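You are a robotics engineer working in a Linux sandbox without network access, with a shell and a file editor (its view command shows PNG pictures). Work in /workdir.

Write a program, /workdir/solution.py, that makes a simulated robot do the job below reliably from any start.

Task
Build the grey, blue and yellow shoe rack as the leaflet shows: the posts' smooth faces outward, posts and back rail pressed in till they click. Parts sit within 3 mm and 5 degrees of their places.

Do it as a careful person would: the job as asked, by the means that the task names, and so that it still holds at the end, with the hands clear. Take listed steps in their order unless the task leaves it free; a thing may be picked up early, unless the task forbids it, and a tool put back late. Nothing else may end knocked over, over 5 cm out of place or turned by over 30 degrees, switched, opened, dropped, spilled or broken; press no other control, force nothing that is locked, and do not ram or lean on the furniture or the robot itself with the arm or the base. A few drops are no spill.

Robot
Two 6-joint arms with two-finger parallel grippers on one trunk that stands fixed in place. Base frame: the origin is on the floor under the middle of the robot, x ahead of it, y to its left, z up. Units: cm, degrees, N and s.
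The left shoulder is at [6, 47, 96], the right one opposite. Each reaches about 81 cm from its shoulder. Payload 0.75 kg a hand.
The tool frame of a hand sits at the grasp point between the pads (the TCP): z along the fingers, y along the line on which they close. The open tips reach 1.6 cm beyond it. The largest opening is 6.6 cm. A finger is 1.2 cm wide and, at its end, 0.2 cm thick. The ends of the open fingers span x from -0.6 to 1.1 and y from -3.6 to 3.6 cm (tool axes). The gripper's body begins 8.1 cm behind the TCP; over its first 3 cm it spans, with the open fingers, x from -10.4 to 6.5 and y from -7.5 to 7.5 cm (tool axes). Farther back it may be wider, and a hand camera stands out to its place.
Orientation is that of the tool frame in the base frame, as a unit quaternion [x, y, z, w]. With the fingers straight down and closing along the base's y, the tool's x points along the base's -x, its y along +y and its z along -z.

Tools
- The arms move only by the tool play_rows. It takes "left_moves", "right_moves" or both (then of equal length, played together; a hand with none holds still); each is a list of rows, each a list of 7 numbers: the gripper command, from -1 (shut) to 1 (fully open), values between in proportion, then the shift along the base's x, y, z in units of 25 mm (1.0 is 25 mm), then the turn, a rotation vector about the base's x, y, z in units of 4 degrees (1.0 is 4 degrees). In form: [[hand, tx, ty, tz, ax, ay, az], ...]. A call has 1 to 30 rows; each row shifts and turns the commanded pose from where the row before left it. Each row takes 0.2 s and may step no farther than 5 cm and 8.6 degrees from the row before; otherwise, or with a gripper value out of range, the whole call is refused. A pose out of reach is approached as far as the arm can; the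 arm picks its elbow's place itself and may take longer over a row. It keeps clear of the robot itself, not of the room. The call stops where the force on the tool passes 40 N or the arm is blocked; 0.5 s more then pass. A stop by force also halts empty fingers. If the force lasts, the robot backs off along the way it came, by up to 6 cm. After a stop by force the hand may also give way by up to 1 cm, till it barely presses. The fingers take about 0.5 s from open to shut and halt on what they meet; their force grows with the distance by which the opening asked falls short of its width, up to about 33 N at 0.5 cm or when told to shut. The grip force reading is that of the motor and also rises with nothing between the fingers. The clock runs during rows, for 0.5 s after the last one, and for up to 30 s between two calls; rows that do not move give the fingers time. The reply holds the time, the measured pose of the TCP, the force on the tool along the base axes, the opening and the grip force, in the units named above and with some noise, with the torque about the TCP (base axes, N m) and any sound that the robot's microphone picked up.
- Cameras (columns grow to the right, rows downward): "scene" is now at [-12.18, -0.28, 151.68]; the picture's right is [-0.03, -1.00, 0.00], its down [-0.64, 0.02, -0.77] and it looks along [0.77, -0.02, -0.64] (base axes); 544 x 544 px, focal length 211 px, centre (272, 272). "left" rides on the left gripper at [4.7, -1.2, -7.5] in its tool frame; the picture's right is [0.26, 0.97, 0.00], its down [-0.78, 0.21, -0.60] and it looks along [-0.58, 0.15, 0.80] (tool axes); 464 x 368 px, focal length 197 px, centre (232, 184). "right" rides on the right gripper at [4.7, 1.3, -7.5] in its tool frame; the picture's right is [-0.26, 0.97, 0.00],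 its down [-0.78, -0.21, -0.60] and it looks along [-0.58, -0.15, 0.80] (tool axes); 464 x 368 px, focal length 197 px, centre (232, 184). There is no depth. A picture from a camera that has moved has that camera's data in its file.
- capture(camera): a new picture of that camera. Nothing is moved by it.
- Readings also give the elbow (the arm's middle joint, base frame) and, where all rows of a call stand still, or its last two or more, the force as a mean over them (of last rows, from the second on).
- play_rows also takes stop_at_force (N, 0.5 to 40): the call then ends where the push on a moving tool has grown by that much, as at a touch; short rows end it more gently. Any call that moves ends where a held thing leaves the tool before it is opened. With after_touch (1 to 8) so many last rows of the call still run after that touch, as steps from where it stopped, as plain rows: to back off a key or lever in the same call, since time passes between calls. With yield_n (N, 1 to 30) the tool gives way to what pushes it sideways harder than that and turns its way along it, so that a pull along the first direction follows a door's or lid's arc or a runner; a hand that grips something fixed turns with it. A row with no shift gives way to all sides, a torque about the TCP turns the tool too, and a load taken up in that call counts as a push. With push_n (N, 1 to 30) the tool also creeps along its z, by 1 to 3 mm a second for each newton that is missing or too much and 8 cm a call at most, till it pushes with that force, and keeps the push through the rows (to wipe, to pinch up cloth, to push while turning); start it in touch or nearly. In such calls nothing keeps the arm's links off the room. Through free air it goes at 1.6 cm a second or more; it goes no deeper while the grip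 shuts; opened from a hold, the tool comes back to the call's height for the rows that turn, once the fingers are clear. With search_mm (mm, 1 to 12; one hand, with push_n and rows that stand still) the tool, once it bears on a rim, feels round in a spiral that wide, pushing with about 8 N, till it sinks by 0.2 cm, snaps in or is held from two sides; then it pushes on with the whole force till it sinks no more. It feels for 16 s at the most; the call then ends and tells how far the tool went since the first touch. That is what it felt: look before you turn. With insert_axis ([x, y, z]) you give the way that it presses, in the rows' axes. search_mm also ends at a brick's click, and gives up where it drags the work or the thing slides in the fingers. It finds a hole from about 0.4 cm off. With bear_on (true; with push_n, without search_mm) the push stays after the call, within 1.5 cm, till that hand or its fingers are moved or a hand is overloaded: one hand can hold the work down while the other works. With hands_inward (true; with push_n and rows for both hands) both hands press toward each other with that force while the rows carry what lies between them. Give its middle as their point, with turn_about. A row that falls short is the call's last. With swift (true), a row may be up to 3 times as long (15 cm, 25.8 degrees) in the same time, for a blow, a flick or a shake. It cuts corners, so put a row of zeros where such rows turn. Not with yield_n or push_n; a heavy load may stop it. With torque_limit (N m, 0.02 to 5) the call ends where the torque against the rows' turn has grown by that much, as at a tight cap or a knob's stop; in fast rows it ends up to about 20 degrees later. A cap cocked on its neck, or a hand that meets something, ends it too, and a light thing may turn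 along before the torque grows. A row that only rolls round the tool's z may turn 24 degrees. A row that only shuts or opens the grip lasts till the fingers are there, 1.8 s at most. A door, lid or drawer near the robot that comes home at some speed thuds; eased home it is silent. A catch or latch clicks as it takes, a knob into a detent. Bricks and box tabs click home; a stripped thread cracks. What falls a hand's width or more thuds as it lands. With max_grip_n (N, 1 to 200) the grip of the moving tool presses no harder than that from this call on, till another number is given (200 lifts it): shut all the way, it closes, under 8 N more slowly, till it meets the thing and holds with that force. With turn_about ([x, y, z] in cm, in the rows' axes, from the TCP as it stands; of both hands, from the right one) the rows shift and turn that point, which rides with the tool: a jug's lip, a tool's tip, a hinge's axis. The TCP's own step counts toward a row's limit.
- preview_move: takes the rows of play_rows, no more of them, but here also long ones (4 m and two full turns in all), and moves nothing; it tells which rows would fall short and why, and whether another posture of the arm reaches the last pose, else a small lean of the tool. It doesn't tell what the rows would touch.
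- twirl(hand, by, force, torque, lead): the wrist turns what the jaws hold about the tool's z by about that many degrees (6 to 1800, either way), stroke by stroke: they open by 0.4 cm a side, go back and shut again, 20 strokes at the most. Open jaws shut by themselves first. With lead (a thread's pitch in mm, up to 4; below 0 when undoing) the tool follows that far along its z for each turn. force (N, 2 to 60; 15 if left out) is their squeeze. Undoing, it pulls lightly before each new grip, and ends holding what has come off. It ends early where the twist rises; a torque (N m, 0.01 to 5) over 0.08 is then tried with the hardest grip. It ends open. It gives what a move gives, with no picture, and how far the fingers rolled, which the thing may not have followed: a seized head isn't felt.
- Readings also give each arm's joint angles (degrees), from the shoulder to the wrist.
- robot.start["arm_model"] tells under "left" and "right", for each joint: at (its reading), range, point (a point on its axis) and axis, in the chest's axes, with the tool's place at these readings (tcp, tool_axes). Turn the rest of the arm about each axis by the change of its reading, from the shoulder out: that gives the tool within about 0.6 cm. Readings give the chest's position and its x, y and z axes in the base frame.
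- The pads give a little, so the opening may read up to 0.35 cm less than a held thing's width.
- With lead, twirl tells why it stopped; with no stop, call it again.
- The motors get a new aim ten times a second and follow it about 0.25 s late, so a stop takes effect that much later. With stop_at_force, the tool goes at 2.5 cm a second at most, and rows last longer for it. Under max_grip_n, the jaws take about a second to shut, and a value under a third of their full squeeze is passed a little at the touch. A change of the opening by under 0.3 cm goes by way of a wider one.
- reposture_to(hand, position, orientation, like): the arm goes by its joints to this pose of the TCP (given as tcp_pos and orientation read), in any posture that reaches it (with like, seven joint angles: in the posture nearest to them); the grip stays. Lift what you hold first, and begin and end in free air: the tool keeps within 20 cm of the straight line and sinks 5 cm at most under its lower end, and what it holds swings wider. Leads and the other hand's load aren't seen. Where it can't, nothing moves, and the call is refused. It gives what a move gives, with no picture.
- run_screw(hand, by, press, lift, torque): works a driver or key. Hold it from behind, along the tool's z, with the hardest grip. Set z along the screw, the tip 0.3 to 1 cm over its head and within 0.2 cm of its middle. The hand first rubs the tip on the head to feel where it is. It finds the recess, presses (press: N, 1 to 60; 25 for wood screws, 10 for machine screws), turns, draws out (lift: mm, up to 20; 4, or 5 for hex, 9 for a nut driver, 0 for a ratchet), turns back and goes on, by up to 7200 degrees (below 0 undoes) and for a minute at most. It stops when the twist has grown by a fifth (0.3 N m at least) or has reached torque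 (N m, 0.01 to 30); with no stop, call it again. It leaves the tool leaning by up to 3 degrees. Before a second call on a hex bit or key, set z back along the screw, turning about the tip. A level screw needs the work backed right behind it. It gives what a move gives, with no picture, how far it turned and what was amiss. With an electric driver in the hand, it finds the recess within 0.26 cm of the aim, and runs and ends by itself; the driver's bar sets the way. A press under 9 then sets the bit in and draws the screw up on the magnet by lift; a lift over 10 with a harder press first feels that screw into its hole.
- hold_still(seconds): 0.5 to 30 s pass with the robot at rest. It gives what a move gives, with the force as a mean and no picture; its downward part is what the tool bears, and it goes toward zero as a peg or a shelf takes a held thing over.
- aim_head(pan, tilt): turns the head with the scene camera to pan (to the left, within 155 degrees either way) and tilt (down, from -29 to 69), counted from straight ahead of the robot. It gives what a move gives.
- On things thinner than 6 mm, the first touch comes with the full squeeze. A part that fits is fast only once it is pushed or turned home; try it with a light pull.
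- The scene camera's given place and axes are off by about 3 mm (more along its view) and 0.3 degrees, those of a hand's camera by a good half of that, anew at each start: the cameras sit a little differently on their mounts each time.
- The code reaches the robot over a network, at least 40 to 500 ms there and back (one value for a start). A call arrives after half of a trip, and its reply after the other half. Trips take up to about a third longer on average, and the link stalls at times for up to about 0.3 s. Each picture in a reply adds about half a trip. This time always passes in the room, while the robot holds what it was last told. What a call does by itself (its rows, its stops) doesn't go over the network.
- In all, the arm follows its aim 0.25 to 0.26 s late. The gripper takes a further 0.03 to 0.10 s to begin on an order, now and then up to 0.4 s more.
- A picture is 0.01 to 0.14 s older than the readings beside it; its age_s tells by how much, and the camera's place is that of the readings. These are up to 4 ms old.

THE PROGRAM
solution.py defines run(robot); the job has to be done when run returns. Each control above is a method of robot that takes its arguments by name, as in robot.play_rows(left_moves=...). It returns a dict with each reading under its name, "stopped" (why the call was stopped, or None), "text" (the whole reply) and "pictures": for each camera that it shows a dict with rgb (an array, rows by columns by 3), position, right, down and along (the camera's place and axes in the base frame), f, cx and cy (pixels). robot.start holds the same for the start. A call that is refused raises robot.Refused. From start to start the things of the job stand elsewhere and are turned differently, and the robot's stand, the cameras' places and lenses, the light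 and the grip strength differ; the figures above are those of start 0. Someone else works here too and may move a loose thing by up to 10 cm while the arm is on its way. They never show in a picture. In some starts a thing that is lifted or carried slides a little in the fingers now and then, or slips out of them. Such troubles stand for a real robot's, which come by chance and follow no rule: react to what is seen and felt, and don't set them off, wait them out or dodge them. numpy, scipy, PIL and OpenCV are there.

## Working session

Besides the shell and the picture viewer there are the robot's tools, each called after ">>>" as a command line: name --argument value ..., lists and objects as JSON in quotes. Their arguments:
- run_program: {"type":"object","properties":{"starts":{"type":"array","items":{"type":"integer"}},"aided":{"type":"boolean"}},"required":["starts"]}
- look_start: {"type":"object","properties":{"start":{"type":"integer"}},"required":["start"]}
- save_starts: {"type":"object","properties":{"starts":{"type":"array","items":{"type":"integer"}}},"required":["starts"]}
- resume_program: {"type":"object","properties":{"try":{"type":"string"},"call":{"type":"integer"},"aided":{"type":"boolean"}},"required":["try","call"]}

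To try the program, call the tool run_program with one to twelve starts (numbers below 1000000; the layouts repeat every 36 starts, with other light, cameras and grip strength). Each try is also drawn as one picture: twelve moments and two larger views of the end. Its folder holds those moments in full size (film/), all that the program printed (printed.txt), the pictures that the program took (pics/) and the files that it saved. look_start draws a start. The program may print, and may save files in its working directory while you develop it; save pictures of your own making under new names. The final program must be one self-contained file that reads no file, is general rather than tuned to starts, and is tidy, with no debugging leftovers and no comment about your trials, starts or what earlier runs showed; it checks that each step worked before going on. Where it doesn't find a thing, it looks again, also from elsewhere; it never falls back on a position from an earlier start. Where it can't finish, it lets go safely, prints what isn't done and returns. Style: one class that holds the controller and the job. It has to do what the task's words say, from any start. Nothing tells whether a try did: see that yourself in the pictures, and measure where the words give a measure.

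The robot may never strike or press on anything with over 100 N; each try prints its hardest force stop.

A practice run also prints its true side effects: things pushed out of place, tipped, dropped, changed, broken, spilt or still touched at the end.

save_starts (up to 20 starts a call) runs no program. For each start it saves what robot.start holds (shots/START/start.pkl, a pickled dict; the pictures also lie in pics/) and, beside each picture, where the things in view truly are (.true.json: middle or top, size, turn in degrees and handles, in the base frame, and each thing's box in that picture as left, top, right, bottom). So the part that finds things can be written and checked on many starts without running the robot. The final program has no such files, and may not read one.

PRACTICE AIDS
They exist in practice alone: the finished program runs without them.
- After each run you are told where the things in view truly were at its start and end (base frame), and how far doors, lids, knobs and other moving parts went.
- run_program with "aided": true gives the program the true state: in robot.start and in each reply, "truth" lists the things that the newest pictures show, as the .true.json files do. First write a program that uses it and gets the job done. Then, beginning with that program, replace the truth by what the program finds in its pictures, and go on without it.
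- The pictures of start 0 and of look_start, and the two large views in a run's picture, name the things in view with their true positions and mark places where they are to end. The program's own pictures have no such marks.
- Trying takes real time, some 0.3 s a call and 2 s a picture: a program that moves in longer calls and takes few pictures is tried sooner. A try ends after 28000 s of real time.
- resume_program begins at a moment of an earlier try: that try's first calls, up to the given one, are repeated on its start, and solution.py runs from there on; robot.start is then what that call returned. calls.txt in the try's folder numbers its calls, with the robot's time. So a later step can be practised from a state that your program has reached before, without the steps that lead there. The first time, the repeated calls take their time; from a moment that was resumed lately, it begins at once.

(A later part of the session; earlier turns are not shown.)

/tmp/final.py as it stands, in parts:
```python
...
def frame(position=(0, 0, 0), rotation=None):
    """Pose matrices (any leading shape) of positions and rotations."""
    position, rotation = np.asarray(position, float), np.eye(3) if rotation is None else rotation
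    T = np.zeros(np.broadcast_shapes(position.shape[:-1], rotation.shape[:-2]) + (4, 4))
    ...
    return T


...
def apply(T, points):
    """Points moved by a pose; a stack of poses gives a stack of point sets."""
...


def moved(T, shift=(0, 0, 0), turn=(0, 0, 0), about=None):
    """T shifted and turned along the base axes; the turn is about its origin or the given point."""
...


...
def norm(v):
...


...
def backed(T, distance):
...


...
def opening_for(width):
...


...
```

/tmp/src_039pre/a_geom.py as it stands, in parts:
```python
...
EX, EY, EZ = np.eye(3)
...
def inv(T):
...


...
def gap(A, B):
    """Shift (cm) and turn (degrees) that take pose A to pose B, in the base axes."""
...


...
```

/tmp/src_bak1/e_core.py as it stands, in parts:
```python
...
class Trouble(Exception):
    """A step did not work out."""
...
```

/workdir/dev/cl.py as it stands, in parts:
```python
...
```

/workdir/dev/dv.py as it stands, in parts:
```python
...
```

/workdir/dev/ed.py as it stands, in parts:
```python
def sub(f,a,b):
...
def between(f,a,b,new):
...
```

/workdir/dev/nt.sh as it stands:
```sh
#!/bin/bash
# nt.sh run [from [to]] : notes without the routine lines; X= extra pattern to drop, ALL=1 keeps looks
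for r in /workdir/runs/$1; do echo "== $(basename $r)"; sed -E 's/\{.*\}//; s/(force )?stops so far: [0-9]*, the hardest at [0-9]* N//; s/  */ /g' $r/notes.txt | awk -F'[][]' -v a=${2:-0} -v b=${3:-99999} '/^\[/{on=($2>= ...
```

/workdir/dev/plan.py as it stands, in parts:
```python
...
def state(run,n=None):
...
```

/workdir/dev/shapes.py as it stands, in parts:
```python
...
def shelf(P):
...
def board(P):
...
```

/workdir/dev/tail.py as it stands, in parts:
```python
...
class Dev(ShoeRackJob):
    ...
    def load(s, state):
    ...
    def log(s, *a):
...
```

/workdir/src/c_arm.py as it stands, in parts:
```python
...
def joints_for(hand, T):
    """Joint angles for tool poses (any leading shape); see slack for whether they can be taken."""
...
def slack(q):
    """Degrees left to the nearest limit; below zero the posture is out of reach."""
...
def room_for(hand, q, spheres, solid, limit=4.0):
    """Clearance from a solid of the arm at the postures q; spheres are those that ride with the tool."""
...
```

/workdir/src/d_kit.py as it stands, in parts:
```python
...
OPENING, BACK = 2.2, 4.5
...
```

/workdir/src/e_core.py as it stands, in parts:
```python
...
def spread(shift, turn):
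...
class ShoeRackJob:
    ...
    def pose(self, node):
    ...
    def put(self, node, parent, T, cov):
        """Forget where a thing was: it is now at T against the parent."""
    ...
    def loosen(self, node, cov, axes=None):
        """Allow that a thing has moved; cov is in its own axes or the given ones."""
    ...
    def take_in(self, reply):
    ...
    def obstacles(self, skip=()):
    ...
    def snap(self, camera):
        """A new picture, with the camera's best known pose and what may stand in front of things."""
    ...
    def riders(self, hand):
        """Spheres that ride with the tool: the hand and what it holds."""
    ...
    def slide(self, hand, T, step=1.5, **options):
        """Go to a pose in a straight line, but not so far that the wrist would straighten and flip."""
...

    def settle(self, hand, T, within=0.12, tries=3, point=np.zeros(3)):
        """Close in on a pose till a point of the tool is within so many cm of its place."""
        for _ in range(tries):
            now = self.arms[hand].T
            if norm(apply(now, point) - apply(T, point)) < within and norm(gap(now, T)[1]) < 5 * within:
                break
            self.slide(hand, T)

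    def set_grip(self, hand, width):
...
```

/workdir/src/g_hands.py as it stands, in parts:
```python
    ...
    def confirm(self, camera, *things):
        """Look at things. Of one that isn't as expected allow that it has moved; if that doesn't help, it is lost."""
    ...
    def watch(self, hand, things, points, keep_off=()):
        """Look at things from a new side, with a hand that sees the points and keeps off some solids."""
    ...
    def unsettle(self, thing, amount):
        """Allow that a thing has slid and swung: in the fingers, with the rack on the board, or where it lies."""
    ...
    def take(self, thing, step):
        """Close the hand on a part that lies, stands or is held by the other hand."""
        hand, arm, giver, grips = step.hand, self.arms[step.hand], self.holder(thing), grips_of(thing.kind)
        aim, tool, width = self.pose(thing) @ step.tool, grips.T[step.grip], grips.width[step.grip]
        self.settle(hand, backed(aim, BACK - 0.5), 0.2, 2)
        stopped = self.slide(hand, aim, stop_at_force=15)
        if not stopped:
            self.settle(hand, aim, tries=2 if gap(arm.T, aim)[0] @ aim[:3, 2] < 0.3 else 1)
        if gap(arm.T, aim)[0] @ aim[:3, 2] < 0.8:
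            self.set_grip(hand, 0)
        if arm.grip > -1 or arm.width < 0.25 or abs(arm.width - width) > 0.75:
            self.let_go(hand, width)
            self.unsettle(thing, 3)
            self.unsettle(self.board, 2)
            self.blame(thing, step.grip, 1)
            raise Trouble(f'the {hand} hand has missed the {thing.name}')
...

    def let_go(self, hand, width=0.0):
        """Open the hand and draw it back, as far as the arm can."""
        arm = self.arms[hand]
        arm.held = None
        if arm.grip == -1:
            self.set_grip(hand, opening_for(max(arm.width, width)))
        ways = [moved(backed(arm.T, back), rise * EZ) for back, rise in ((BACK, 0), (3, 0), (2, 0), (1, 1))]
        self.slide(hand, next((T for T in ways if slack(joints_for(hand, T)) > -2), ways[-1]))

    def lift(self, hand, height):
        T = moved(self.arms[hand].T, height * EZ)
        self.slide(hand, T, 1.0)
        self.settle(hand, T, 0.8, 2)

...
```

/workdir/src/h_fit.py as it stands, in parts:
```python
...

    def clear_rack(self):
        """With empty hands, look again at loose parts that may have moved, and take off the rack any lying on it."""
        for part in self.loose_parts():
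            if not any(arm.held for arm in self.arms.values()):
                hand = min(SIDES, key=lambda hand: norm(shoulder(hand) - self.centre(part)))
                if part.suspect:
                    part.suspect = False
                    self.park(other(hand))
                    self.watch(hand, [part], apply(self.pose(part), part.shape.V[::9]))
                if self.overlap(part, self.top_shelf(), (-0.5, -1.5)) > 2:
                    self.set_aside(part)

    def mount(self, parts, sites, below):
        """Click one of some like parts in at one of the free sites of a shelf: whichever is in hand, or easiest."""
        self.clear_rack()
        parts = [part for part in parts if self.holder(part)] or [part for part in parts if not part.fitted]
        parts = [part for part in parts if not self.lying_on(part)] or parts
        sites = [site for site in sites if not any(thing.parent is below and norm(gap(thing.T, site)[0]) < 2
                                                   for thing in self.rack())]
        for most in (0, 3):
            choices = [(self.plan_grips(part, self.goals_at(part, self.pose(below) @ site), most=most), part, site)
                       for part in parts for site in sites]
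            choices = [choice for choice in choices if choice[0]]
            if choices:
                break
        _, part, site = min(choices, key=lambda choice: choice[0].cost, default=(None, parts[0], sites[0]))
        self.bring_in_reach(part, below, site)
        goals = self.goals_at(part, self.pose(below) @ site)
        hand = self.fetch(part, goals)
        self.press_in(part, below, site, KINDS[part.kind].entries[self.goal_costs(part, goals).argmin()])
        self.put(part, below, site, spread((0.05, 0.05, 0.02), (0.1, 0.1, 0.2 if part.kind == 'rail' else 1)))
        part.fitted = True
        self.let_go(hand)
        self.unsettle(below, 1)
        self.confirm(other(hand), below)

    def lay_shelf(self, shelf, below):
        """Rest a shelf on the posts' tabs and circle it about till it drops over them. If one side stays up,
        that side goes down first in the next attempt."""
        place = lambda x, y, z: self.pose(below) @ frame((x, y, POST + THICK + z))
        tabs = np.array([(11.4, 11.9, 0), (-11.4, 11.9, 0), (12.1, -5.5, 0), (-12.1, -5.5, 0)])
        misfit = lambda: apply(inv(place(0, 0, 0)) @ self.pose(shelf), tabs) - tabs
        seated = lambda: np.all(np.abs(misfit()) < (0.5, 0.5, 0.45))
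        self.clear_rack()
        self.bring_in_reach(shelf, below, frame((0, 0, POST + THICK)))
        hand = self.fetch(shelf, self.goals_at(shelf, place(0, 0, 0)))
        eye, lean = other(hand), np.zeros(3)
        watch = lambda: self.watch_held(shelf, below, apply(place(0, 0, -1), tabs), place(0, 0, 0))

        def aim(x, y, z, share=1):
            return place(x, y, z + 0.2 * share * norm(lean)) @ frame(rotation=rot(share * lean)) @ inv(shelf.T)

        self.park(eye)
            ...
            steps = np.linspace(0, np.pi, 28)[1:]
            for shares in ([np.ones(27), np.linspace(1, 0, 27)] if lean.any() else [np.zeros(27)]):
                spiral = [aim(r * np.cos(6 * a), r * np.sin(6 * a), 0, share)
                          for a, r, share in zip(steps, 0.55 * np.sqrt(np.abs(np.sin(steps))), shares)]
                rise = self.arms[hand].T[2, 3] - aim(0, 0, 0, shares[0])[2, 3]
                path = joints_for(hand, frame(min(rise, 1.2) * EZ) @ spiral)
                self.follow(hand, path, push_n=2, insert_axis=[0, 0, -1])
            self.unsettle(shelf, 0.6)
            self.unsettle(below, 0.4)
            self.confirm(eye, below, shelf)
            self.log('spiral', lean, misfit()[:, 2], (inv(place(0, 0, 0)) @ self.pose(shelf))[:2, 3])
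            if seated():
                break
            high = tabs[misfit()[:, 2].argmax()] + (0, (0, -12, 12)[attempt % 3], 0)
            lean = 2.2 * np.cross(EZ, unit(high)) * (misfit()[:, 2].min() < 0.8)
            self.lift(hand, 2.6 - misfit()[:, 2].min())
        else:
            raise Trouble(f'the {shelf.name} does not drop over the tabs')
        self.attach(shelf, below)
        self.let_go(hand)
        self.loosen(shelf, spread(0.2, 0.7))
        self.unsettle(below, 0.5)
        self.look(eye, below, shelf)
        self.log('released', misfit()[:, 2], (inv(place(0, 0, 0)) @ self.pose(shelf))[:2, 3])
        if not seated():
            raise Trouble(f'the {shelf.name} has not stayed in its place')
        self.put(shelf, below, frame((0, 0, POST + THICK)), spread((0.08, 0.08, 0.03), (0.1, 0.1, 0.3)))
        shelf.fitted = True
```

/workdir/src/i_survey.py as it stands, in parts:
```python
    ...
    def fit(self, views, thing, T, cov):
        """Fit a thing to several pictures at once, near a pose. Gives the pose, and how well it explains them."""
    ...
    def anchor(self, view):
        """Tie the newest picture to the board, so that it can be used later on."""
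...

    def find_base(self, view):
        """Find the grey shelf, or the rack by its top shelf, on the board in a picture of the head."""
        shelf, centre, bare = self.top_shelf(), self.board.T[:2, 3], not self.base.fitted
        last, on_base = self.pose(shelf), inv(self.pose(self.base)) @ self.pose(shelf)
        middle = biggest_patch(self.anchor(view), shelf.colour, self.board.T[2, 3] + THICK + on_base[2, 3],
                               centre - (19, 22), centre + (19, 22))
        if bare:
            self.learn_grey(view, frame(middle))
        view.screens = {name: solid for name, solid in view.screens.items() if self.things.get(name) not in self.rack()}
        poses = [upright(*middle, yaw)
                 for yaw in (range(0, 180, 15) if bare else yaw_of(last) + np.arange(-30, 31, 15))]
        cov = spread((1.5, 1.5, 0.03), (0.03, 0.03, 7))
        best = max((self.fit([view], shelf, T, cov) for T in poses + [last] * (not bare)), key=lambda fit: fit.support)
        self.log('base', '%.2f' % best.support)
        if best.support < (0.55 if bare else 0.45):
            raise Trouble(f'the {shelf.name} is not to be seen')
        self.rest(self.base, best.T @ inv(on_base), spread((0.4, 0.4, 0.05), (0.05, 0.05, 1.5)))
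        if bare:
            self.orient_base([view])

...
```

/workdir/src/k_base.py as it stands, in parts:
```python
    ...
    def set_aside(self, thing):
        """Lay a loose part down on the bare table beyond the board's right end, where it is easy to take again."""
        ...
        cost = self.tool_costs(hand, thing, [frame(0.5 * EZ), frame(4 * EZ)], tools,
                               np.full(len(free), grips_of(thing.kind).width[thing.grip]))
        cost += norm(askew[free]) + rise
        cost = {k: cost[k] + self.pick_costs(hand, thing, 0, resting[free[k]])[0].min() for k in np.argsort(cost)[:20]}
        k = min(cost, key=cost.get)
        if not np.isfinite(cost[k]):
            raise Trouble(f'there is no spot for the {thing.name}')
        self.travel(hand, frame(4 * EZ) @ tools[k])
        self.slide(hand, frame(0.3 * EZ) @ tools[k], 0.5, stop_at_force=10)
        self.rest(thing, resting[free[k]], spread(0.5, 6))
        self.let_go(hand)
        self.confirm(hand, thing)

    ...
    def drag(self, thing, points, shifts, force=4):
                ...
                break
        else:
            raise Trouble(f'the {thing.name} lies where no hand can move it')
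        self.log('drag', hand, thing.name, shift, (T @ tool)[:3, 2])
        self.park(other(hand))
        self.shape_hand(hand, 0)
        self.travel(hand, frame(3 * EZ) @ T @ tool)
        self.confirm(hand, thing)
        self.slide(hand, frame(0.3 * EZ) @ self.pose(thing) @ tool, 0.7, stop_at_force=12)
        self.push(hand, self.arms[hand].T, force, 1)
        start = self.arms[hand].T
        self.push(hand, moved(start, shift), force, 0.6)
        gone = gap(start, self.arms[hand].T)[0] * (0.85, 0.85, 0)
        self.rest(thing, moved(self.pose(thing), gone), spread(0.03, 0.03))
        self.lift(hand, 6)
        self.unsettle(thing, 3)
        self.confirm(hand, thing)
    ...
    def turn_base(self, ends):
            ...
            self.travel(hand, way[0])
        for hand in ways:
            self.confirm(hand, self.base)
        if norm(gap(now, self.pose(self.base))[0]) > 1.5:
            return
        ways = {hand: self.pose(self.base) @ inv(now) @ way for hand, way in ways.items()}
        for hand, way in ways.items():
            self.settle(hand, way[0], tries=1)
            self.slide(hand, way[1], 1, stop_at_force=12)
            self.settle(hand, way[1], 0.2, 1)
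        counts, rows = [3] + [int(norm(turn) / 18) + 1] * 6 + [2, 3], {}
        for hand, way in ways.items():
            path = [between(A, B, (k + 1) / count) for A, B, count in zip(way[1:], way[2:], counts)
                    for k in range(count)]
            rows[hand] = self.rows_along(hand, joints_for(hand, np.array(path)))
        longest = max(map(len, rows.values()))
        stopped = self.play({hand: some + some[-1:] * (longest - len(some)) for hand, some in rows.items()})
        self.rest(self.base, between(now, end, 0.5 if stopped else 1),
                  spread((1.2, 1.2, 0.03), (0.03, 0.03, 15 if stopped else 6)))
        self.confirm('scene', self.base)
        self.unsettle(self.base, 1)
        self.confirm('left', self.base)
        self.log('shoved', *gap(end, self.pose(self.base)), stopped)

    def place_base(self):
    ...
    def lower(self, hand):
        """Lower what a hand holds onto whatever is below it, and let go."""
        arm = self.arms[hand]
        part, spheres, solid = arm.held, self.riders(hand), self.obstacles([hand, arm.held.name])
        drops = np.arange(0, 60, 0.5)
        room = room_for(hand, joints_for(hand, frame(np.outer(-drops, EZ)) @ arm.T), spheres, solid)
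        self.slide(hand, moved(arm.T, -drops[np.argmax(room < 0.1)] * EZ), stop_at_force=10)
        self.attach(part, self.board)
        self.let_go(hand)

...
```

View /tmp/m.png

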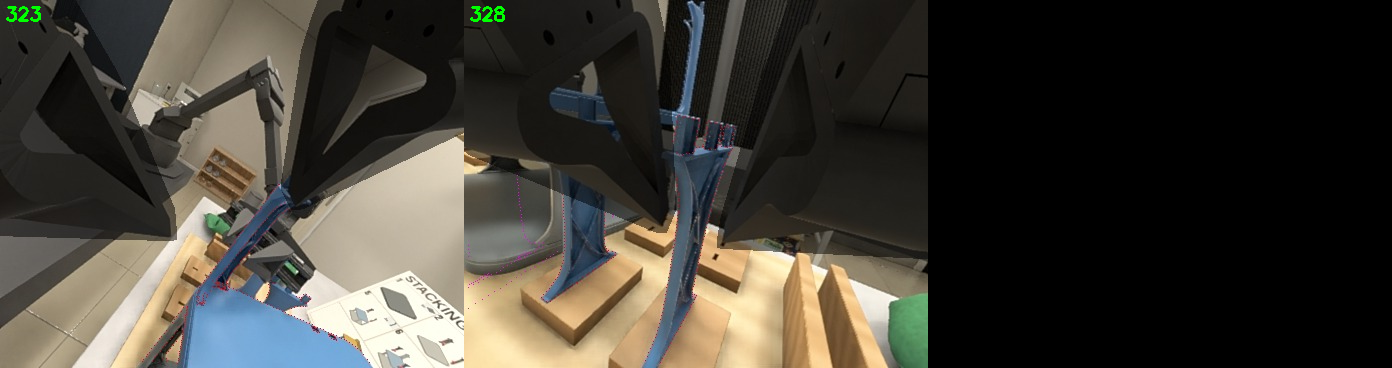

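```bash
cd /workdir; ALL=1 W=190 dev/nt.sh 044_start1042 335 380 | grep -v play; python3 dev/cl.py 044_start1032 328 341; python3 dev/dv.py 044_start1042 353,363,369,374,375,376 3
```

```text
== 044_start1042
[337] look right grey shelf n48 s0.79 (113 0.69) (45 0.46) d[0.1, -0.1, -0.1, -0.1, 0.0, -0.0] blue shelf n337 s0.79 d[0.1, 0.1, -0.0, 0.4, 0.5, 0.3]
[342] look right grey shelf n57 s0.52 (126 0.57) d[-0.5, -0.1, -0.0, -0.0, 0.0, 1.1] blue shelf n345 s0.86 d[0.2, 0.2, 0.4, -1.7, -0.3, 1.9]
[342] spiral [ 0. 0. -0.] [1.99 1.39 1.61 0.97] [ 0.18 -0.41]
[347] look right grey shelf n7 s0.86 (91 0.61) (50 0.23) d[0.2, 0.1, 0.0, -0.0, -0.1, 1.1] blue shelf n429 s0.73 d[-0.1, -0.0, -0.0, 0.5, -0.1, -0.2]
[348] look right grey shelf n7 s1.00 (79 0.68) (46 0.62) d[-0.1, -0.2, 0.0, -0.0, -0.1, 1.2] blue shelf n431 s0.77 d[-0.0, 0.0, 0.0, 0.0, 0.0, 0.0]
[353] look right grey shelf n5 s0.60 (89 0.69) (28 0.11) d[0.1, -0.3, -0.0, -0.0, -0.0, 0.7] blue shelf n433 s0.77 d[0.1, 0.1, -0.3, 1.4, 0.6, 0.8]
[353] spiral [-0. 0. 0.] [1.43 1.46 1.55 1.59] [ 0.16 -0.04]
[358] look right grey shelf n88 s0.94 (142 0.77) (63 0.70) (25 0.67) d[-0.1, -0.1, -0.0, -0.1, -0.0, 0.8] blue shelf n264 s0.95 d[0.1, 0.1, -0.1, -0.1, 0.6, 0.2]
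[363] look right grey shelf n88 s0.88 (126 0.81) (55 0.60) d[-0.1, -0.3, -0.0, -0.1, -0.0, 1.0] blue shelf n271 s0.90 d[-0.1, -0.0, -0.2, 0.6, 0.7, -0.4]
[363] spiral [ 0. -0. 0.] [1.43 1.6 1.46 1.64] [ 0.16 -0.21]
[369] look right grey shelf n40 s0.78 (105 0.56) (123 0.74) d[-0.2, 0.0, 0.1, 0.0, -0.1, 0.4] blue shelf n280 s0.80 d[0.0, -0.0, -0.0, 0.2, -0.4, -0.4]
[374] look right grey shelf n30 s0.23 (62 0.60) (26 0.19) d[0.1, 0.5, 0.0, 0.0, 0.0, -0.1] blue shelf n288 s0.75 d[0.2, 0.2, 0.5, -3.1, -0.4, 0.8]
[374] TRUTH grey side post 2 known None off [-1.8 0.8 0. ] tilt 0
[375] look right grey shelf n29 s0.42 (82 0.55) (93 0.34) d[-0.5, 0.2, -0.0, -0.0, 0.0, 0.9] blue shelf n276 s0.70 d[0.0, -0.0, -0.0, -0.1, -0.0, -0.1]
[376] look right grey shelf n29 s0.41 (82 0.53) (93 0.32) d[-0.5, 0.2, -0.0, -0.0, 0.0, 0.9] blue shelf n275 s0.69 d[0.0, -0.0, -0.0, -0.0, -0.0, -0.0]
[376] TROUBLE the grey shelf has been moved
[376] MARK recover
[379] base 0.68
[379] MARK lay blue shelf
328 capture left
329 l 3 g-0.1 d [-0.5 -0.5  1.1] t [-1. -3. -0.]  -> [48.5 25.4 87.5] F [16. -5. -1.] w 2.93  
330 l 3 g-0.1 d [ 0.4 -0.3  0.6] t [-0. -1.  1.]  -> [48.6 25.2 87.9] F [-3.  1. -4.] w 2.93  
331 l 5 g-0.1 d [-2.5 -0.2 -3.7] t [ 0.  1. -1.] {'stop_at_': 15} -> [48.5 25.1 87.9] F [-10.   4.  -2.] w 2.93 stopped in row 1 (left hand): the force on the tool changed  
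332 l 4 g-0.1 d [1.3 0.6 1. ] t [0. 1. 1.]  -> [49.7 25.6 89. ] F [-16.   6.  -1.] w 2.93  
333 l 4 g-0.1 d [0.6 0.1 1.8] t [-0.  0. -0.]  -> [50.4 25.7 90.8] F [-18.   6.  -1.] w 2.93  
334 l 30 g-0.1 d [-24.   13.8  25.2] t [ 41. -31. 156.]  -> [ 26.7  39.5 116.8] F [-0. -2.  4.] w 2.93  
335 l 30 g-0.1 d [ 21.8 -14.  -28.8] t [ -50.   31. -156.]  -> [48.3 25.7 87.6] F [ 2. -1.  3.] w 2.93  
336 l 1 g-0.1 d [0. 0. 0.] t [0. 0. 0.]  -> [48.3 25.7 87.6] F [ 2. -2.  2.] w 2.93  
337 capture left
338 l 3 g-0.1 d [ 0.1 -0.9  1.2] t [-1. -3.  0.]  -> [48.5 25.3 87.5] F [17. -5. -1.] w 2.93  
339 l 3 g-0.1 d [0.4 0.  0.6] t [-0. -1.  0.]  -> [48.5 25.2 87.8] F [ 5. -0. -4.] w 2.93  
340 l 5 g-0.1 d [-2.4 -0.4 -3.6] t [1. 0. 0.] {'stop_at_': 15} -> [46.4 24.8 84.6] F [14. -5. -2.] w 2.93  
341 l 2 g-1.0 d [0. 0. 0.] t [0. 0. 0.]  -> [46.3 24.8 84.6] F [13. -4.  0.] w 0.88  
```

View /tmp/m.png

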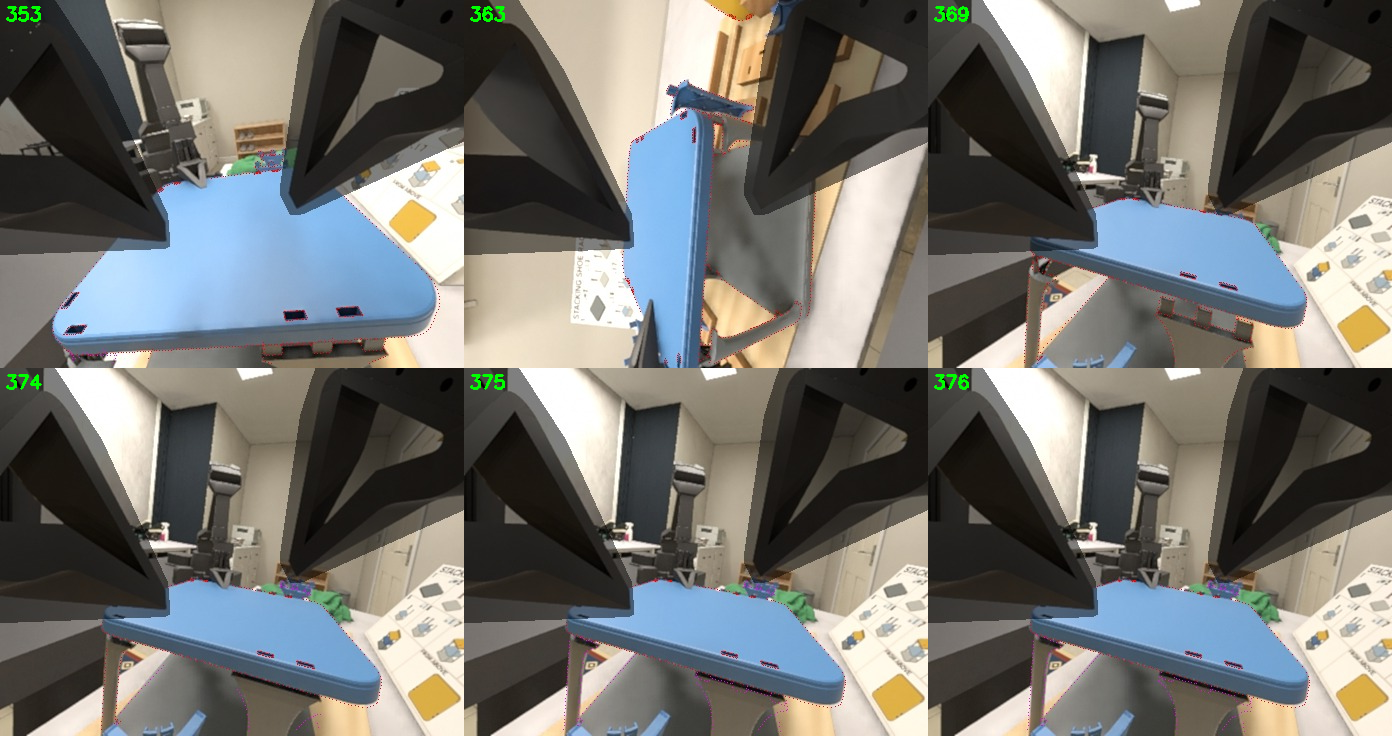

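```bash
cd /workdir; ls runs | cut -c1-3 | sort | uniq -c | awk '$1>=5{printf "%s:%s ",$2,$1}'; echo; grep -h TROUBLE runs/03[4-8]_*/notes.txt runs/044_*/notes.txt | sed -E 's/^\[[0-9]+\] TROUBLE //; s/(grey|blue|yellow) //; s/post [12]/post/; s/(left|right) //' | cut -c1-70 | sort | uniq -c | sort -rn | head -30; grep -E "slipped|rolled|shifted in" runs/0[234]*_*/notes.txt | sed 's/runs.//; s/.notes.txt//; s/TROUBLE the//' | cut -c1-110
```

```text
013:12 018:8 024:12 025:12 026:10 030:12 036:12 037:12 038:12 039:10 044:11 
     26 the hand has missed the corner post
     14 the shelf has been moved
      9 the rail lies where no hand can move it
      7 the corner post is not to be found
      6 the hand has missed the side post
      6 no way for the arm
      5 the shelf does not drop over the tabs
      5 the hand has missed the rail
      5 the corner post has been moved
      4 the rail has been moved
      4 the corner post has shifted in the fingers
      3 the corner post does not go in
      2 the side post does not reach its place in this grip
      2 the corner post has slipped out of the fingers
      2 the corner post has rolled in the fingers
      2 the corner post does not reach its place in this grip
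      1 the side post has shifted in the fingers
      1 the shelf has slipped out of the fingers
      1 the shelf has shifted in the fingers
      1 the shelf does not reach its place in this grip
      1 the rail has shifted in the fingers
      1 the hand has missed the shelf
      1 the arm was stopped: stopped in row 9 (right hand): the held thing lef
029_start17:[211]  grey side post 1 has shifted in the fingers
029_start17:[229]  grey side post 1 has shifted in the fingers
029_start17:[246]  grey side post 1 has shifted in the fingers
029_start17:[319]  grey side post 1 has shifted in the fingers
029_start33:[271]  grey side post 1 has shifted in the fingers
030_start4:[176]  grey corner post 2 has shifted in the fingers
030_start5:[438]  blue shelf has shifted in the fingers
030_start5:[636]  blue side post 1 has shifted in the fingers
030_start5:[687]  blue side post 1 has slipped out of the fingers
036_start12:[253]  blue shelf has slipped out of the fingers
036_start12:[386]  blue corner post 1 has slipped out of the fingers
036_start12:[414]  blue corner post 1 has rolled in the fingers
036_start32:[564]  yellow rail has shifted in the fingers
036_start9:[67]  blue corner post 1 has rolled in the fingers
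036_start9:[623]  blue corner post 1 has shifted in the fingers
037_start9:[209]  grey corner post 2 has shifted in the fingers
038_start31:[53]  blue corner post 1 has slipped out of the fingers
038_start36:[242]  grey corner post 1 has shifted in the fingers
038_start36:[570]  blue side post 2 has shifted in the fingers
044_start1035:[535]  yellow shelf has shifted in the fingers
044_start1037:[138]  blue corner post 2 has shifted in the fingers
```

```bash
cd /workdir; dev/nt.sh 036_start12 225 300; python3 dev/cl.py 036_start12 243 256; python3 dev/tr.py 036_start12 "blue rack shelf" 1.5 225 330; grep VERD runs/036_start12/notes.txt | cut -c1-100; ls runs/039_start1014 runs/043_start1014; python3 dev/cl.py 038_start31 46 54;  python3 dev/cl.py 036_start12 380 387
```

```text
== 036_start12
[227] width 0.66
[227] MARK press grey side post 1
[239] landed 0 [0.14 0.05 0. ]
[244] MARK lay blue shelf
[248] take left blue shelf [ 1.5 -11.4 -0.8] [0. 1. 0.] 1.7 at [43. 41. 99.] [-0. 0. -1.]
[252] width 1.65
[253] TROUBLE the blue shelf has slipped out of the fingers
[253] MARK recover
[260] MARK lay blue shelf
[263] take left blue shelf [ 1.5 -11.4 -0.8] [0. 1. 0.] 1.7 at [43. 41. 99.] [-0. 0. -1.]
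[267] width 1.68
[275] take right blue shelf [-10.9 5. -0.8] [ 0.9 -0.4 0. ] 1.7 at [33. -2. 99.] [0.7 0.7 0. ]
[283] width 1.67
[300] spiral [0. 0. 0.] [1.55 1.6 1.47 1.52] [0.28 0.36]
243 r 5 g-0.1 d [-3.4 -0.   3.3] t [-0.  0.  1.]  -> [ 46.7 -12.3  91.2] F [ 6.  7. -4.] w 2.89  
244 capture left
245 r 19 g-0.1 d [-20.9 -28.2  24.6] t [-4. 39. -8.]  -> [ 26.  -39.9 116.7] F [ 1.  2. -0.] w 2.89  
246 l 2 g0.2 d [0. 0. 0.] t [0. 0. 0.]  -> [ 28.4 -11.6  91.9] F [-1. 14.  1.] w 3.95  
247 l 28 g0.2 d [14.1 51.8 11.8] t [-51.  46.  84.]  -> [ 42.9  40.  104.5] F [ 6. -1.  2.] w 3.95  
248 capture left
249 l 3 g0.2 d [-0.2  0.2 -0.2] t [-1. -2. -1.]  -> [ 42.7  40.1 104. ] F [ 8. -2.  2.] w 3.95  
250 l 3 g0.2 d [ 0.3 -0.1 -1.2] t [ 1.  2. -1.]  -> [ 42.9  40.2 103.3] F [ 1. -1.  3.] w 3.95  
251 l 5 g0.2 d [-0.2 -0.1 -3.9] t [-0.  0.  0.] {'stop_at_': 15} -> [42.7 40.2 99.6] F [-0. -1.  3.] w 3.95  
252 l 2 g-1.0 d [0. 0. 0.] t [0. 0. 0.]  -> [42.7 40.2 99.5] F [-1. -0.  3.] w 1.65  
253 l 9 g-1.0 d [ 0.  -0.   7.7] t [-0. -2. -0.]  -> [ 42.8  40.1 105.9] F [2. 0. 2.] w 0.0 stopped in row 9 (left hand): the held thing left the tool;  
254 l 9 g-1.0 d [-17.   -0.7   9.4] t [-0.  1. -3.]  -> [ 26.1  39.6 115.5] F [ 5. -1.  4.] w 0.0  
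255 capture scene
256 l 2 g1.0 d [0. 0. 0.] t [0. 0. 0.]  -> [ 26.   39.6 115.5] F [ 2. -0.  3.] w 6.59  
036_start12 225:[41.2, 40.2, 88.0] y2 t90; 268:[41.3, 40.4, 94.6] y2 t90; 270:[40.6, 5.3, 103.6] y13 t168; 271:[41.3, 6.1, 99.7] y18 t173; 286:[39.6, -1.7, 109.8] y50 t42; 287:[19.0, -4.2, 107.9] y57 t101; 288:[43.7, -0.2, 93.9] y102 t5; 292:[44.6, -0.2, 92.8] y96 t0; 309:[44.7, 0.1, 95.4] y95 t0; 312:[47.2, 1.4, 105.9] y98 t8; 327:[43.8, 0.4, 94.2] y94 t1
[640] VERDICT 0.07/0.06/0 0.07/0.06/0 0.24/0.03/0 0.15/0.03/0 0.05/0.06/0 0.17/0.06/0 0.08/0.03/0 0.
runs/039_start1014:
calls.txt
film
film.png
pics
printed.txt
solution.py

runs/043_start1014:
calls.txt
film
film.png
printed.txt
solution.py
46 r 5 g0.8 d [ 0.5 -2.3 -3.7] t [ 0.  0. -0.] {'stop_at_': 15} -> [ 35.  -24.6  77.3] F [1. 2. 2.] w 5.8  
47 r 3 g0.8 d [-0.  -0.2  0. ] t [-1.  1.  0.]  -> [ 35.  -24.7  77.3] F [2. 3. 3.] w 5.8  
48 r 2 g-1.0 d [0. 0. 0.] t [0. 0. 0.]  -> [ 35.1 -24.9  77.3] F [-0.  0.  2.] w 3.58  
49 r 6 g-1.0 d [0.4 0.5 4.4] t [ 1. -1. -0.]  -> [ 35.1 -25.   80.8] F [ 1.  2. -5.] w 3.58  
50 capture right
51 r 30 g-1.0 d [  8.6 -52.8  40.4] t [ 124.  -33. -111.]  -> [ 44.6 -77.9 120.6] F [ 4. -7. -0.] w 3.58  
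52 r 30 g-1.0 d [ -0.5  -3.7 -31.4] t [128.  99.  -7.]  -> [ 43.5 -81.1  89.6] F [ 3. -6. -3.] w 3.5  
53 r 10 g-1.0 d [ -5.4   4.1 -10.7] t [ 18.  41. -29.]  -> [ 42.8 -79.8  87.2] F [-2.  4. -0.] w 0.0 stopped in row 3 (right hand): the held thing left the tool; thud
54 r 23 g-1.0 d [-16.6  39.2  28.5] t [-58.  -1. 108.]  -> [ 26.8 -41.5 116.8] F [4. 1. 4.] w 0.0  
380 r 4 g0.8 d [0.1 0.5 0.3] t [ 1. -5.  2.]  -> [ 43.9 -30.1  82. ] F [ 8.  4. -3.] w 5.84  
381 r 5 g0.8 d [ 1.  -0.6 -4.6] t [-0.  1. -0.] {'stop_at_': 15} -> [ 44.5 -30.2  77.9] F [-6. -2.  2.] w 5.84  
382 r 3 g0.8 d [ 0.  -0.2  0.1] t [-0.  0. -0.]  -> [ 44.6 -30.5  78. ] F [-6. -2.  2.] w 5.84  
383 r 2 g-1.0 d [0. 0. 0.] t [0. 0. 0.]  -> [ 44.7 -30.5  78. ] F [-3. -0.  2.] w 3.68  
384 r 6 g-1.0 d [0.2 0.2 4.3] t [ 1. -1.  0.]  -> [ 44.4 -30.7  81.5] F [ 0. -0. -4.] w 3.68  
385 capture right
386 r 30 g-1.0 d [ 2.3 34.4 22.5] t [ 69. -18.  61.]  -> [ 45.5 -23.1 100. ] F [-3. -3. -0.] w 0.0 stopped in row 11 (right hand): the held thing left the tool thud
387 r 14 g-1.0 d [-20.1 -17.1  16.7] t [ 13.  -1. -75.]  -> [ 25.9 -40.1 117. ] F [4. 2. 4.] w 0.0  
```

```bash
cd /workdir; cat > /tmp/bm.py <<'E'
import sys,pickle,types,glob,numpy as np
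from types import SimpleNamespace
m=types.ModuleType('recmod'); m.Rec=type('Rec',(SimpleNamespace,),{}); sys.modules['recmod']=m
for f in sorted(glob.glob('/workdir/runs/0[34]*/log.pkl')):
    try: L=pickle.load(open(f,'rb'))
    except Exception as e: continue
    last={}; out=[]
    for i,(name,k,r) in enumerate(L['calls']):
        for t in r.get('truth') or []:
            if t['name'] in ('rack parts board','grey rack shelf') and 'centre' in t:
                c=np.array(t['centre']); p=last.get(t['name'])
                if p is not None and np.linalg.norm(c-p)>(1.2 if 'board' in t['name'] else 3) and not ('shelf' in t['name'] and i<130): out.append('%s@%d %s'%(t['name'][:10],i+1+L['n0'],(c-p).round(1)))
                last[t['name']]=c
    if out: print(f.split('/')[3],'; '.join(out)[:200])
E
python3 /tmp/bm.py
```

```text
030_start0 grey rack @134 [3.2 2.  0. ]
030_start12 grey rack @1237 [3.2 4.2 0. ]
030_start4 grey rack @159 [ 2.2 -3.2  0. ]
030_start9 rack parts@165 [-0.5 -2.4  0. ]; rack parts@166 [-0.7 -1.8  0. ]
036_start26 grey rack @161 [3.2 2.9 0. ]
037_start15 grey rack @139 [1.8 3.2 0. ]
037_start8 rack parts@81 [1.4 0.1 0. ]; grey rack @134 [-3. -3.  0.]
038_start36 grey rack @178 [3.  1.1 0. ]
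044_start1032 grey rack @325 [-10.3   2.2   0. ]
```

```bash
cd /workdir; cp -r src /tmp/src_044; python3 - <<'E'
exec(open('/workdir/dev/ed.py').read())
# let go
between('src/g_hands.py','    def let_go(self','    def lift(self','''    def let_go(self, hand, width=0.0):
        """Open the hand and draw it back till the fingers are clear, or as far as the arm can."""
        arm = self.arms[hand]
        arm.held = None
        if arm.grip == -1:
            self.set_grip(hand, opening_for(max(arm.width, width)))
        ways = np.array([moved(backed(arm.T, back), rise * EZ) for rise in (0, 1) for back in (BACK, 5.5, 6.5, 8, 3, 1)])
        q = joints_for(hand, ways)
        room = room_for(hand, q, self.riders(hand), self.obstacles([hand]), 1.4)
        self.slide(hand, ways[np.argmax(room - 0.04 * np.arange(len(q)) + np.minimum(slack(q) + 2, 0))])

''')
# approach
sub('src/e_core.py','''    def settle(self, hand''','''    def approach(self, hand, T, force, step=1.5):
        """Go toward a pose till something is touched; tell whether it was. As the joints turn round, their friction
        can pass for a touch, so a stop at the very start doesn't count."""
        start = self.arms[hand].T
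        stopped = self.slide(hand, T, step, stop_at_force=force)
        if stopped and norm(gap(start, self.arms[hand].T)[0]) < 0.6:
            stopped = self.slide(hand, T, step, stop_at_force=force)
        return stopped

    def settle(self, hand''')
sub('src/g_hands.py','''        stopped = self.slide(hand, aim, stop_at_force=15)
        if not stopped:
''','''        if not self.approach(hand, aim, 15):
''')
sub('src/k_base.py','self.slide(hand, frame(0.3 * EZ) @ tools[k], 0.5, stop_at_force=10)','self.approach(hand, frame(0.3 * EZ) @ tools[k], 10, 0.5)')
sub('src/k_base.py','self.slide(hand, frame(0.3 * EZ) @ self.pose(thing) @ tool, 0.7, stop_at_force=12)','self.approach(hand, frame(0.3 * EZ) @ self.pose(thing) @ tool, 12, 0.7)')
sub('src/k_base.py','self.slide(hand, way[1], 1, stop_at_force=12)','self.approach(hand, way[1], 12, 1)')
sub('src/k_base.py','self.slide(hand, moved(arm.T, -drops[np.argmax(room < 0.1)] * EZ), stop_at_force=10)','self.approach(hand, moved(arm.T, -drops[np.argmax(room < 0.1)] * EZ), 10)')
# unwanted parts
sub('src/h_fit.py','''    def clear_rack(self):
        """With empty hands, look again at loose parts that may have moved, and take off the rack any lying on it."""
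''','''    def clear_rack(self, wanted):
        """Put away what is held but not wanted. With empty hands, look again at loose parts that may have moved,
        and take off the rack any lying on it."""
        for arm in self.arms.values():
            if arm.held and arm.held not in wanted:
                self.set_aside(arm.held)
''')
sub('src/h_fit.py','''        self.clear_rack()
        parts =''','''        self.clear_rack(parts)
        parts =''')
sub('src/h_fit.py','''        seated = lambda: np.all(np.abs(misfit()) < (0.5, 0.5, 0.45))
        self.clear_rack()
''','''        seated = lambda play: np.all(np.abs(misfit()) < (play, play, 0.45))
        self.clear_rack([shelf])
''')
sub('src/h_fit.py','''            self.unsettle(below, 0.4)
            self.confirm(eye, below, shelf)
            self.log('spiral', lean, misfit()[:, 2], (inv(place(0, 0, 0)) @ self.pose(shelf))[:2, 3])
            if seated():
                break
''','''            self.unsettle(below, 1.2)
            self.confirm(eye, shelf)
            self.log('spiral', lean, misfit()[:, 2], (inv(place(0, 0, 0)) @ self.pose(shelf))[:2, 3])
            # Once it is down all round it must not be lifted again, or the level below may come along.
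            if seated(np.inf):
                break
''')
sub('src/h_fit.py','''        self.log('released', misfit()[:, 2], (inv(place(0, 0, 0)) @ self.pose(shelf))[:2, 3])
        if not seated():
            raise Trouble(f'the {shelf.name} has not stayed in its place')
''','''        self.log('released', misfit()[:, 2], (inv(place(0, 0, 0)) @ self.pose(shelf))[:2, 3])
        for _ in range(3):
            if not seated(0.5):
                self.loosen(shelf, spread(0.4, 1.5))
                self.unsettle(below, 1)
                self.watch(eye, [below, shelf], apply(place(0, 0, -3), tabs))
                self.log('again', misfit()[:, 2], (inv(place(0, 0, 0)) @ self.pose(shelf))[:2, 3])
        if not seated(0.8):
            raise Trouble(f'the {shelf.name} has not stayed in its place')
''')
# board
sub('src/i_survey.py','''    def find_base(self, view):''','''    def follow_board(self, view):
        """If a picture of the head shows that the board has been pushed along, take over its new place."""
        cov, shifts = spread((2.5, 2.5, 0.03), (0.03, 0.03, 5)), product((0, -6, 6, -12, 12), (0, -6, 6, -12, 12), [0])
        stayed = self.fit([self.anchor(view)], self.board, self.board.T, cov / 25)
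        self.log('board', '%.2f' % stayed.support)
        if stayed.support < 0.5:
            best = max((self.fit([view], self.board, moved(self.board.T, shift), cov) for shift in shifts),
                       key=lambda fit: fit.support)
            self.log('board moved', '%.2f' % best.support, *gap(self.board.T, best.T))
            if best.support > max(stayed.support + 0.15, 0.55):
                self.put(self.board, None, best.T, cov / 25)

    def find_base(self, view):''')
sub('src/k_base.py','''        self.unsettle(self.base, 1)
        self.unsettle(self.board, 1)
        if not self.base.known:
''','''        self.follow_board(self.snap('scene'))
        self.unsettle(self.base, 1)
        self.unsettle(self.board, 1)
        if not self.base.known:
''')
E
sed -n '/def lay_shelf/,/shelf.fitted = True/p' src/h_fit.py | tail -42; awk 'length>120 && !/self\.log/' src/*.py; cat dev/off.py; ls runs/044_start1035
```

```text
        for attempt in range(6):
            self.check_reach(shelf, [place(0, 0, 0), place(0, 0, 1.3)])
            self.settle(hand, aim(0, 0, 2.3), 0.15, 2, shelf.T[:3, 3])
            self.unsettle(shelf, 0.3)
            watch()
            self.settle(hand, aim(0, 0, 1.8), 0.15, 2, shelf.T[:3, 3])
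            self.slide(hand, aim(0, 0, 1.2), 0.2)
            steps = np.linspace(0, np.pi, 28)[1:]
            for shares in ([np.ones(27), np.linspace(1, 0, 27)] if lean.any() else [np.zeros(27)]):
                spiral = [aim(r * np.cos(6 * a), r * np.sin(6 * a), 0, share)
                          for a, r, share in zip(steps, 0.55 * np.sqrt(np.abs(np.sin(steps))), shares)]
                rise = self.arms[hand].T[2, 3] - aim(0, 0, 0, shares[0])[2, 3]
                path = joints_for(hand, frame(min(rise, 1.2) * EZ) @ spiral)
                self.follow(hand, path, push_n=2, insert_axis=[0, 0, -1])
            self.unsettle(shelf, 0.6)
            self.unsettle(below, 1.2)
            self.confirm(eye, shelf)
            self.log('spiral', lean, misfit()[:, 2], (inv(place(0, 0, 0)) @ self.pose(shelf))[:2, 3])
            # Once it is down all round it must not be lifted again, or the level below may come along.
            if seated(np.inf):
                break
            high = tabs[misfit()[:, 2].argmax()] + (0, (0, -12, 12)[attempt % 3], 0)
            lean = 2.2 * np.cross(EZ, unit(high)) * (misfit()[:, 2].min() < 0.8)
            self.lift(hand, 2.6 - misfit()[:, 2].min())
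        else:
            raise Trouble(f'the {shelf.name} does not drop over the tabs')
        self.attach(shelf, below)
        self.let_go(hand)
        self.loosen(shelf, spread(0.2, 0.7))
        self.unsettle(below, 0.5)
        self.look(eye, below, shelf)
        self.log('released', misfit()[:, 2], (inv(place(0, 0, 0)) @ self.pose(shelf))[:2, 3])
        for _ in range(3):
            if not seated(0.5):
                self.loosen(shelf, spread(0.4, 1.5))
                self.unsettle(below, 1)
                self.watch(eye, [below, shelf], apply(place(0, 0, -3), tabs))
                self.log('again', misfit()[:, 2], (inv(place(0, 0, 0)) @ self.pose(shelf))[:2, 3])
        if not seated(0.8):
            raise Trouble(f'the {shelf.name} has not stayed in its place')
        self.put(shelf, below, frame((0, 0, POST + THICK)), spread((0.08, 0.08, 0.03), (0.1, 0.1, 0.3)))
        shelf.fitted = True
        ways = np.array([moved(backed(arm.T, back), rise * EZ) for rise in (0, 1) for back in (BACK, 5.5, 6.5, 8, 3, 1)])
import sys; exec(open('/workdir/dev/fake.py').read().split("if __name__")[0]); globals().update(G)
import time, glob, json
Dev.resume=None; os.makedirs('/tmp/fake',exist_ok=True)
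def load(run):
    D=pickle.load(open(f'/workdir/runs/{run}/views.pkl','rb'))
    j=Dev(Fake(0)); j.pics=False; j.load(D['state']); j.log=lambda *a: print('   ',*a); views=[]
    for d in D['views']:
        rgb=d['rgb']
        v=Rec(rgb=rgb,image=np.sqrt(rgb/np.float32(255)),free=d['free'].astype(np.float32),eye=j.eyes[d['eye']],**{k:d[k] for k in ('T','f','centre','size','screens','on_board','doubt')}); paint(v,v.eye.grey); views.append(v)
    return j,views,D['truth']
def sheet(ims,cols,f='/tmp/m.png'):
    h,w=max(i.shape[0] for i in ims),max(i.shape[1] for i in ims); ims=[np.pad(i,((0,h-i.shape[0]),(0,w-i.shape[1]),(0,0))) for i in ims]
    while len(ims)%cols: ims.append(np.zeros_like(ims[0]))
    cv2.imwrite(f,np.vstack([np.hstack(ims[i:i+cols]) for i in range(0,len(ims),cols)]))
if __name__=='__main__':
    t_=time.time(); exec(open(sys.argv[1]).read()); print('%.1f s'%(time.time()-t_))
calls.txt
dbg
film
film.png
log.pkl
notes.txt
pics
printed.txt
solution.py
```

```bash
cd /workdir; python3 - <<'E'
exec(open('/workdir/dev/ed.py').read())
between('src/g_hands.py','        ways = np.array([moved(backed','    def lift(self','''        backs, rises = np.array(list(product((1, 2, 3, BACK, 5.5, 6.5, 8), (0, 1)))).T
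        ways = frame(np.outer(rises, EZ)) @ arm.T @ frame(np.outer(-backs, EZ))
        q = joints_for(hand, ways)
        merit = room_for(hand, q, self.riders(hand), self.obstacles([hand]), 1.4) + np.minimum(slack(q) + 2, 0)
        self.slide(hand, ways[np.argmax(merit + 0.5 * np.minimum(backs, BACK) - 0.05 * backs - 0.4 * rises)])

''')
E
dev/mk.sh dev/x12.py; cat dev/rawpic.py; cat > /tmp/fb.py <<'E'
def scene_at(run):
    L=pickle.load(open(f'/workdir/runs/{run}/log.pkl','rb'))
    for i,(name,k,r) in enumerate(L['calls']):
        n=i+1
        if name=='capture' and k['camera']=='scene' and n>8:
            ks=[s for s in L['states'] if s>0 and s<=n]
            if not ks: continue
            j=state(run,max(ks)) if -n not in L['states'] else state(run,n-1)
            p=dict(r['pictures']['scene']); p['rgb']=cv2.imread(f'/workdir/runs/{run}/dbg/{n:03d}.png')[:,:,::-1].copy()
            prev=[c[2] for c in L['calls'][:n] if 'left_tcp_pos' in c[2]][-1]
            j.take_in(prev); j.robot.robot.capture=lambda camera,p=p: {'pictures':{camera:p}}
            yield n,j
for run in RUNS:
    for n,j in list(scene_at(run))[-1:]:
        j.log=lambda *a: print('    ',*a); T=j.board.T.copy(); print(run,n)
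        for sh,yaw in (((0,0,0),0),((1,-3,0),2),((-4,13,0),-6)):
            j.board.T=moved(T,sh,(0,0,yaw)); t0=time.time(); j.follow_board(j.snap('scene')); print('  ',sh,'->',*gap(T,j.board.T),'%.1f s'%(time.time()-t0))
E
python3 dev/plan.py "RUNS=['044_start1032','044_start1042','044_start1035','044_start1039','044_start1010']; exec(open('/tmp/fb.py').read())"
```

```text
import glob,cv2
def rawpic(run,L,n):
    k=[i+1 for i,c in enumerate(L['calls']) if c[0]=='capture'].index(n)
    cam=list(L['calls'][n-1][2]['pictures'])[0]
    heads=sum(1 for c in L['calls'][:n] if c[0]=='aim_head' and c[2].get('pictures'))
    fs=sorted(glob.glob(f'/workdir/runs/{run}/pics/*.png'),key=lambda f:int(f.split('/')[-1].split('_')[0]))[3:]
    return cv2.imread(fs[k+heads])
044_start1032 351
     board 0.96
   (0, 0, 0) -> [0. 0. 0.] [0. 0. 0.] 0.1 s
     board 0.60
   (1, -3, 0) -> [ 1. -3.  0.] [-0.  0.  2.] 0.1 s
     board 0.31
     board moved 0.68 [  3.86 -12.75   0.05] [-0.   -0.02  5.78]
   (-4, 13, 0) -> [-0.14  0.25  0.05] [-0.   -0.02 -0.22] 0.9 s
044_start1042 379
     board 0.89
   (0, 0, 0) -> [0. 0. 0.] [0. 0. 0.] 0.1 s
     board 0.55
   (1, -3, 0) -> [ 1. -3.  0.] [0. 0. 2.] 0.1 s
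     board 0.23
     board moved 0.73 [  3.78 -13.12   0.04] [ 0.   -0.02  6.12]
   (-4, 13, 0) -> [-0.22 -0.12  0.04] [ 0.   -0.02  0.12] 0.9 s
044_start1035 671
     board 0.96
   (0, 0, 0) -> [0. 0. 0.] [0. 0. 0.] 0.1 s
     board 0.63
   (1, -3, 0) -> [ 1. -3.  0.] [ 0. -0.  2.] 0.1 s
     board 0.46
     board moved 0.94 [  3.9  -13.04   0.04] [-0.01 -0.04  5.98]
   (-4, 13, 0) -> [-0.1  -0.04  0.04] [-0.01 -0.04 -0.02] 0.8 s
044_start1039 111
     board 0.88
   (0, 0, 0) -> [0. 0. 0.] [0. 0. 0.] 0.1 s
     board 0.64
   (1, -3, 0) -> [ 1. -3.  0.] [0. 0. 2.] 0.1 s
     board 0.39
     board moved 0.81 [  4.02 -13.04   0.03] [ 0.   -0.01  6.1 ]
   (-4, 13, 0) -> [ 0.02 -0.04  0.03] [ 0.   -0.01  0.1 ] 0.8 s
044_start1010 90
     board 0.97
   (0, 0, 0) -> [0. 0. 0.] [0. 0. 0.] 0.1 s
     board 0.66
   (1, -3, 0) -> [ 1. -3.  0.] [ 0. -0.  2.] 0.1 s
     board 0.30
     board moved 0.85 [  3.95 -12.95   0.02] [0.01 0.01 6.04]
   (-4, 13, 0) -> [-0.05  0.05  0.02] [0.01 0.01 0.04] 0.9 s
7.2 s
```

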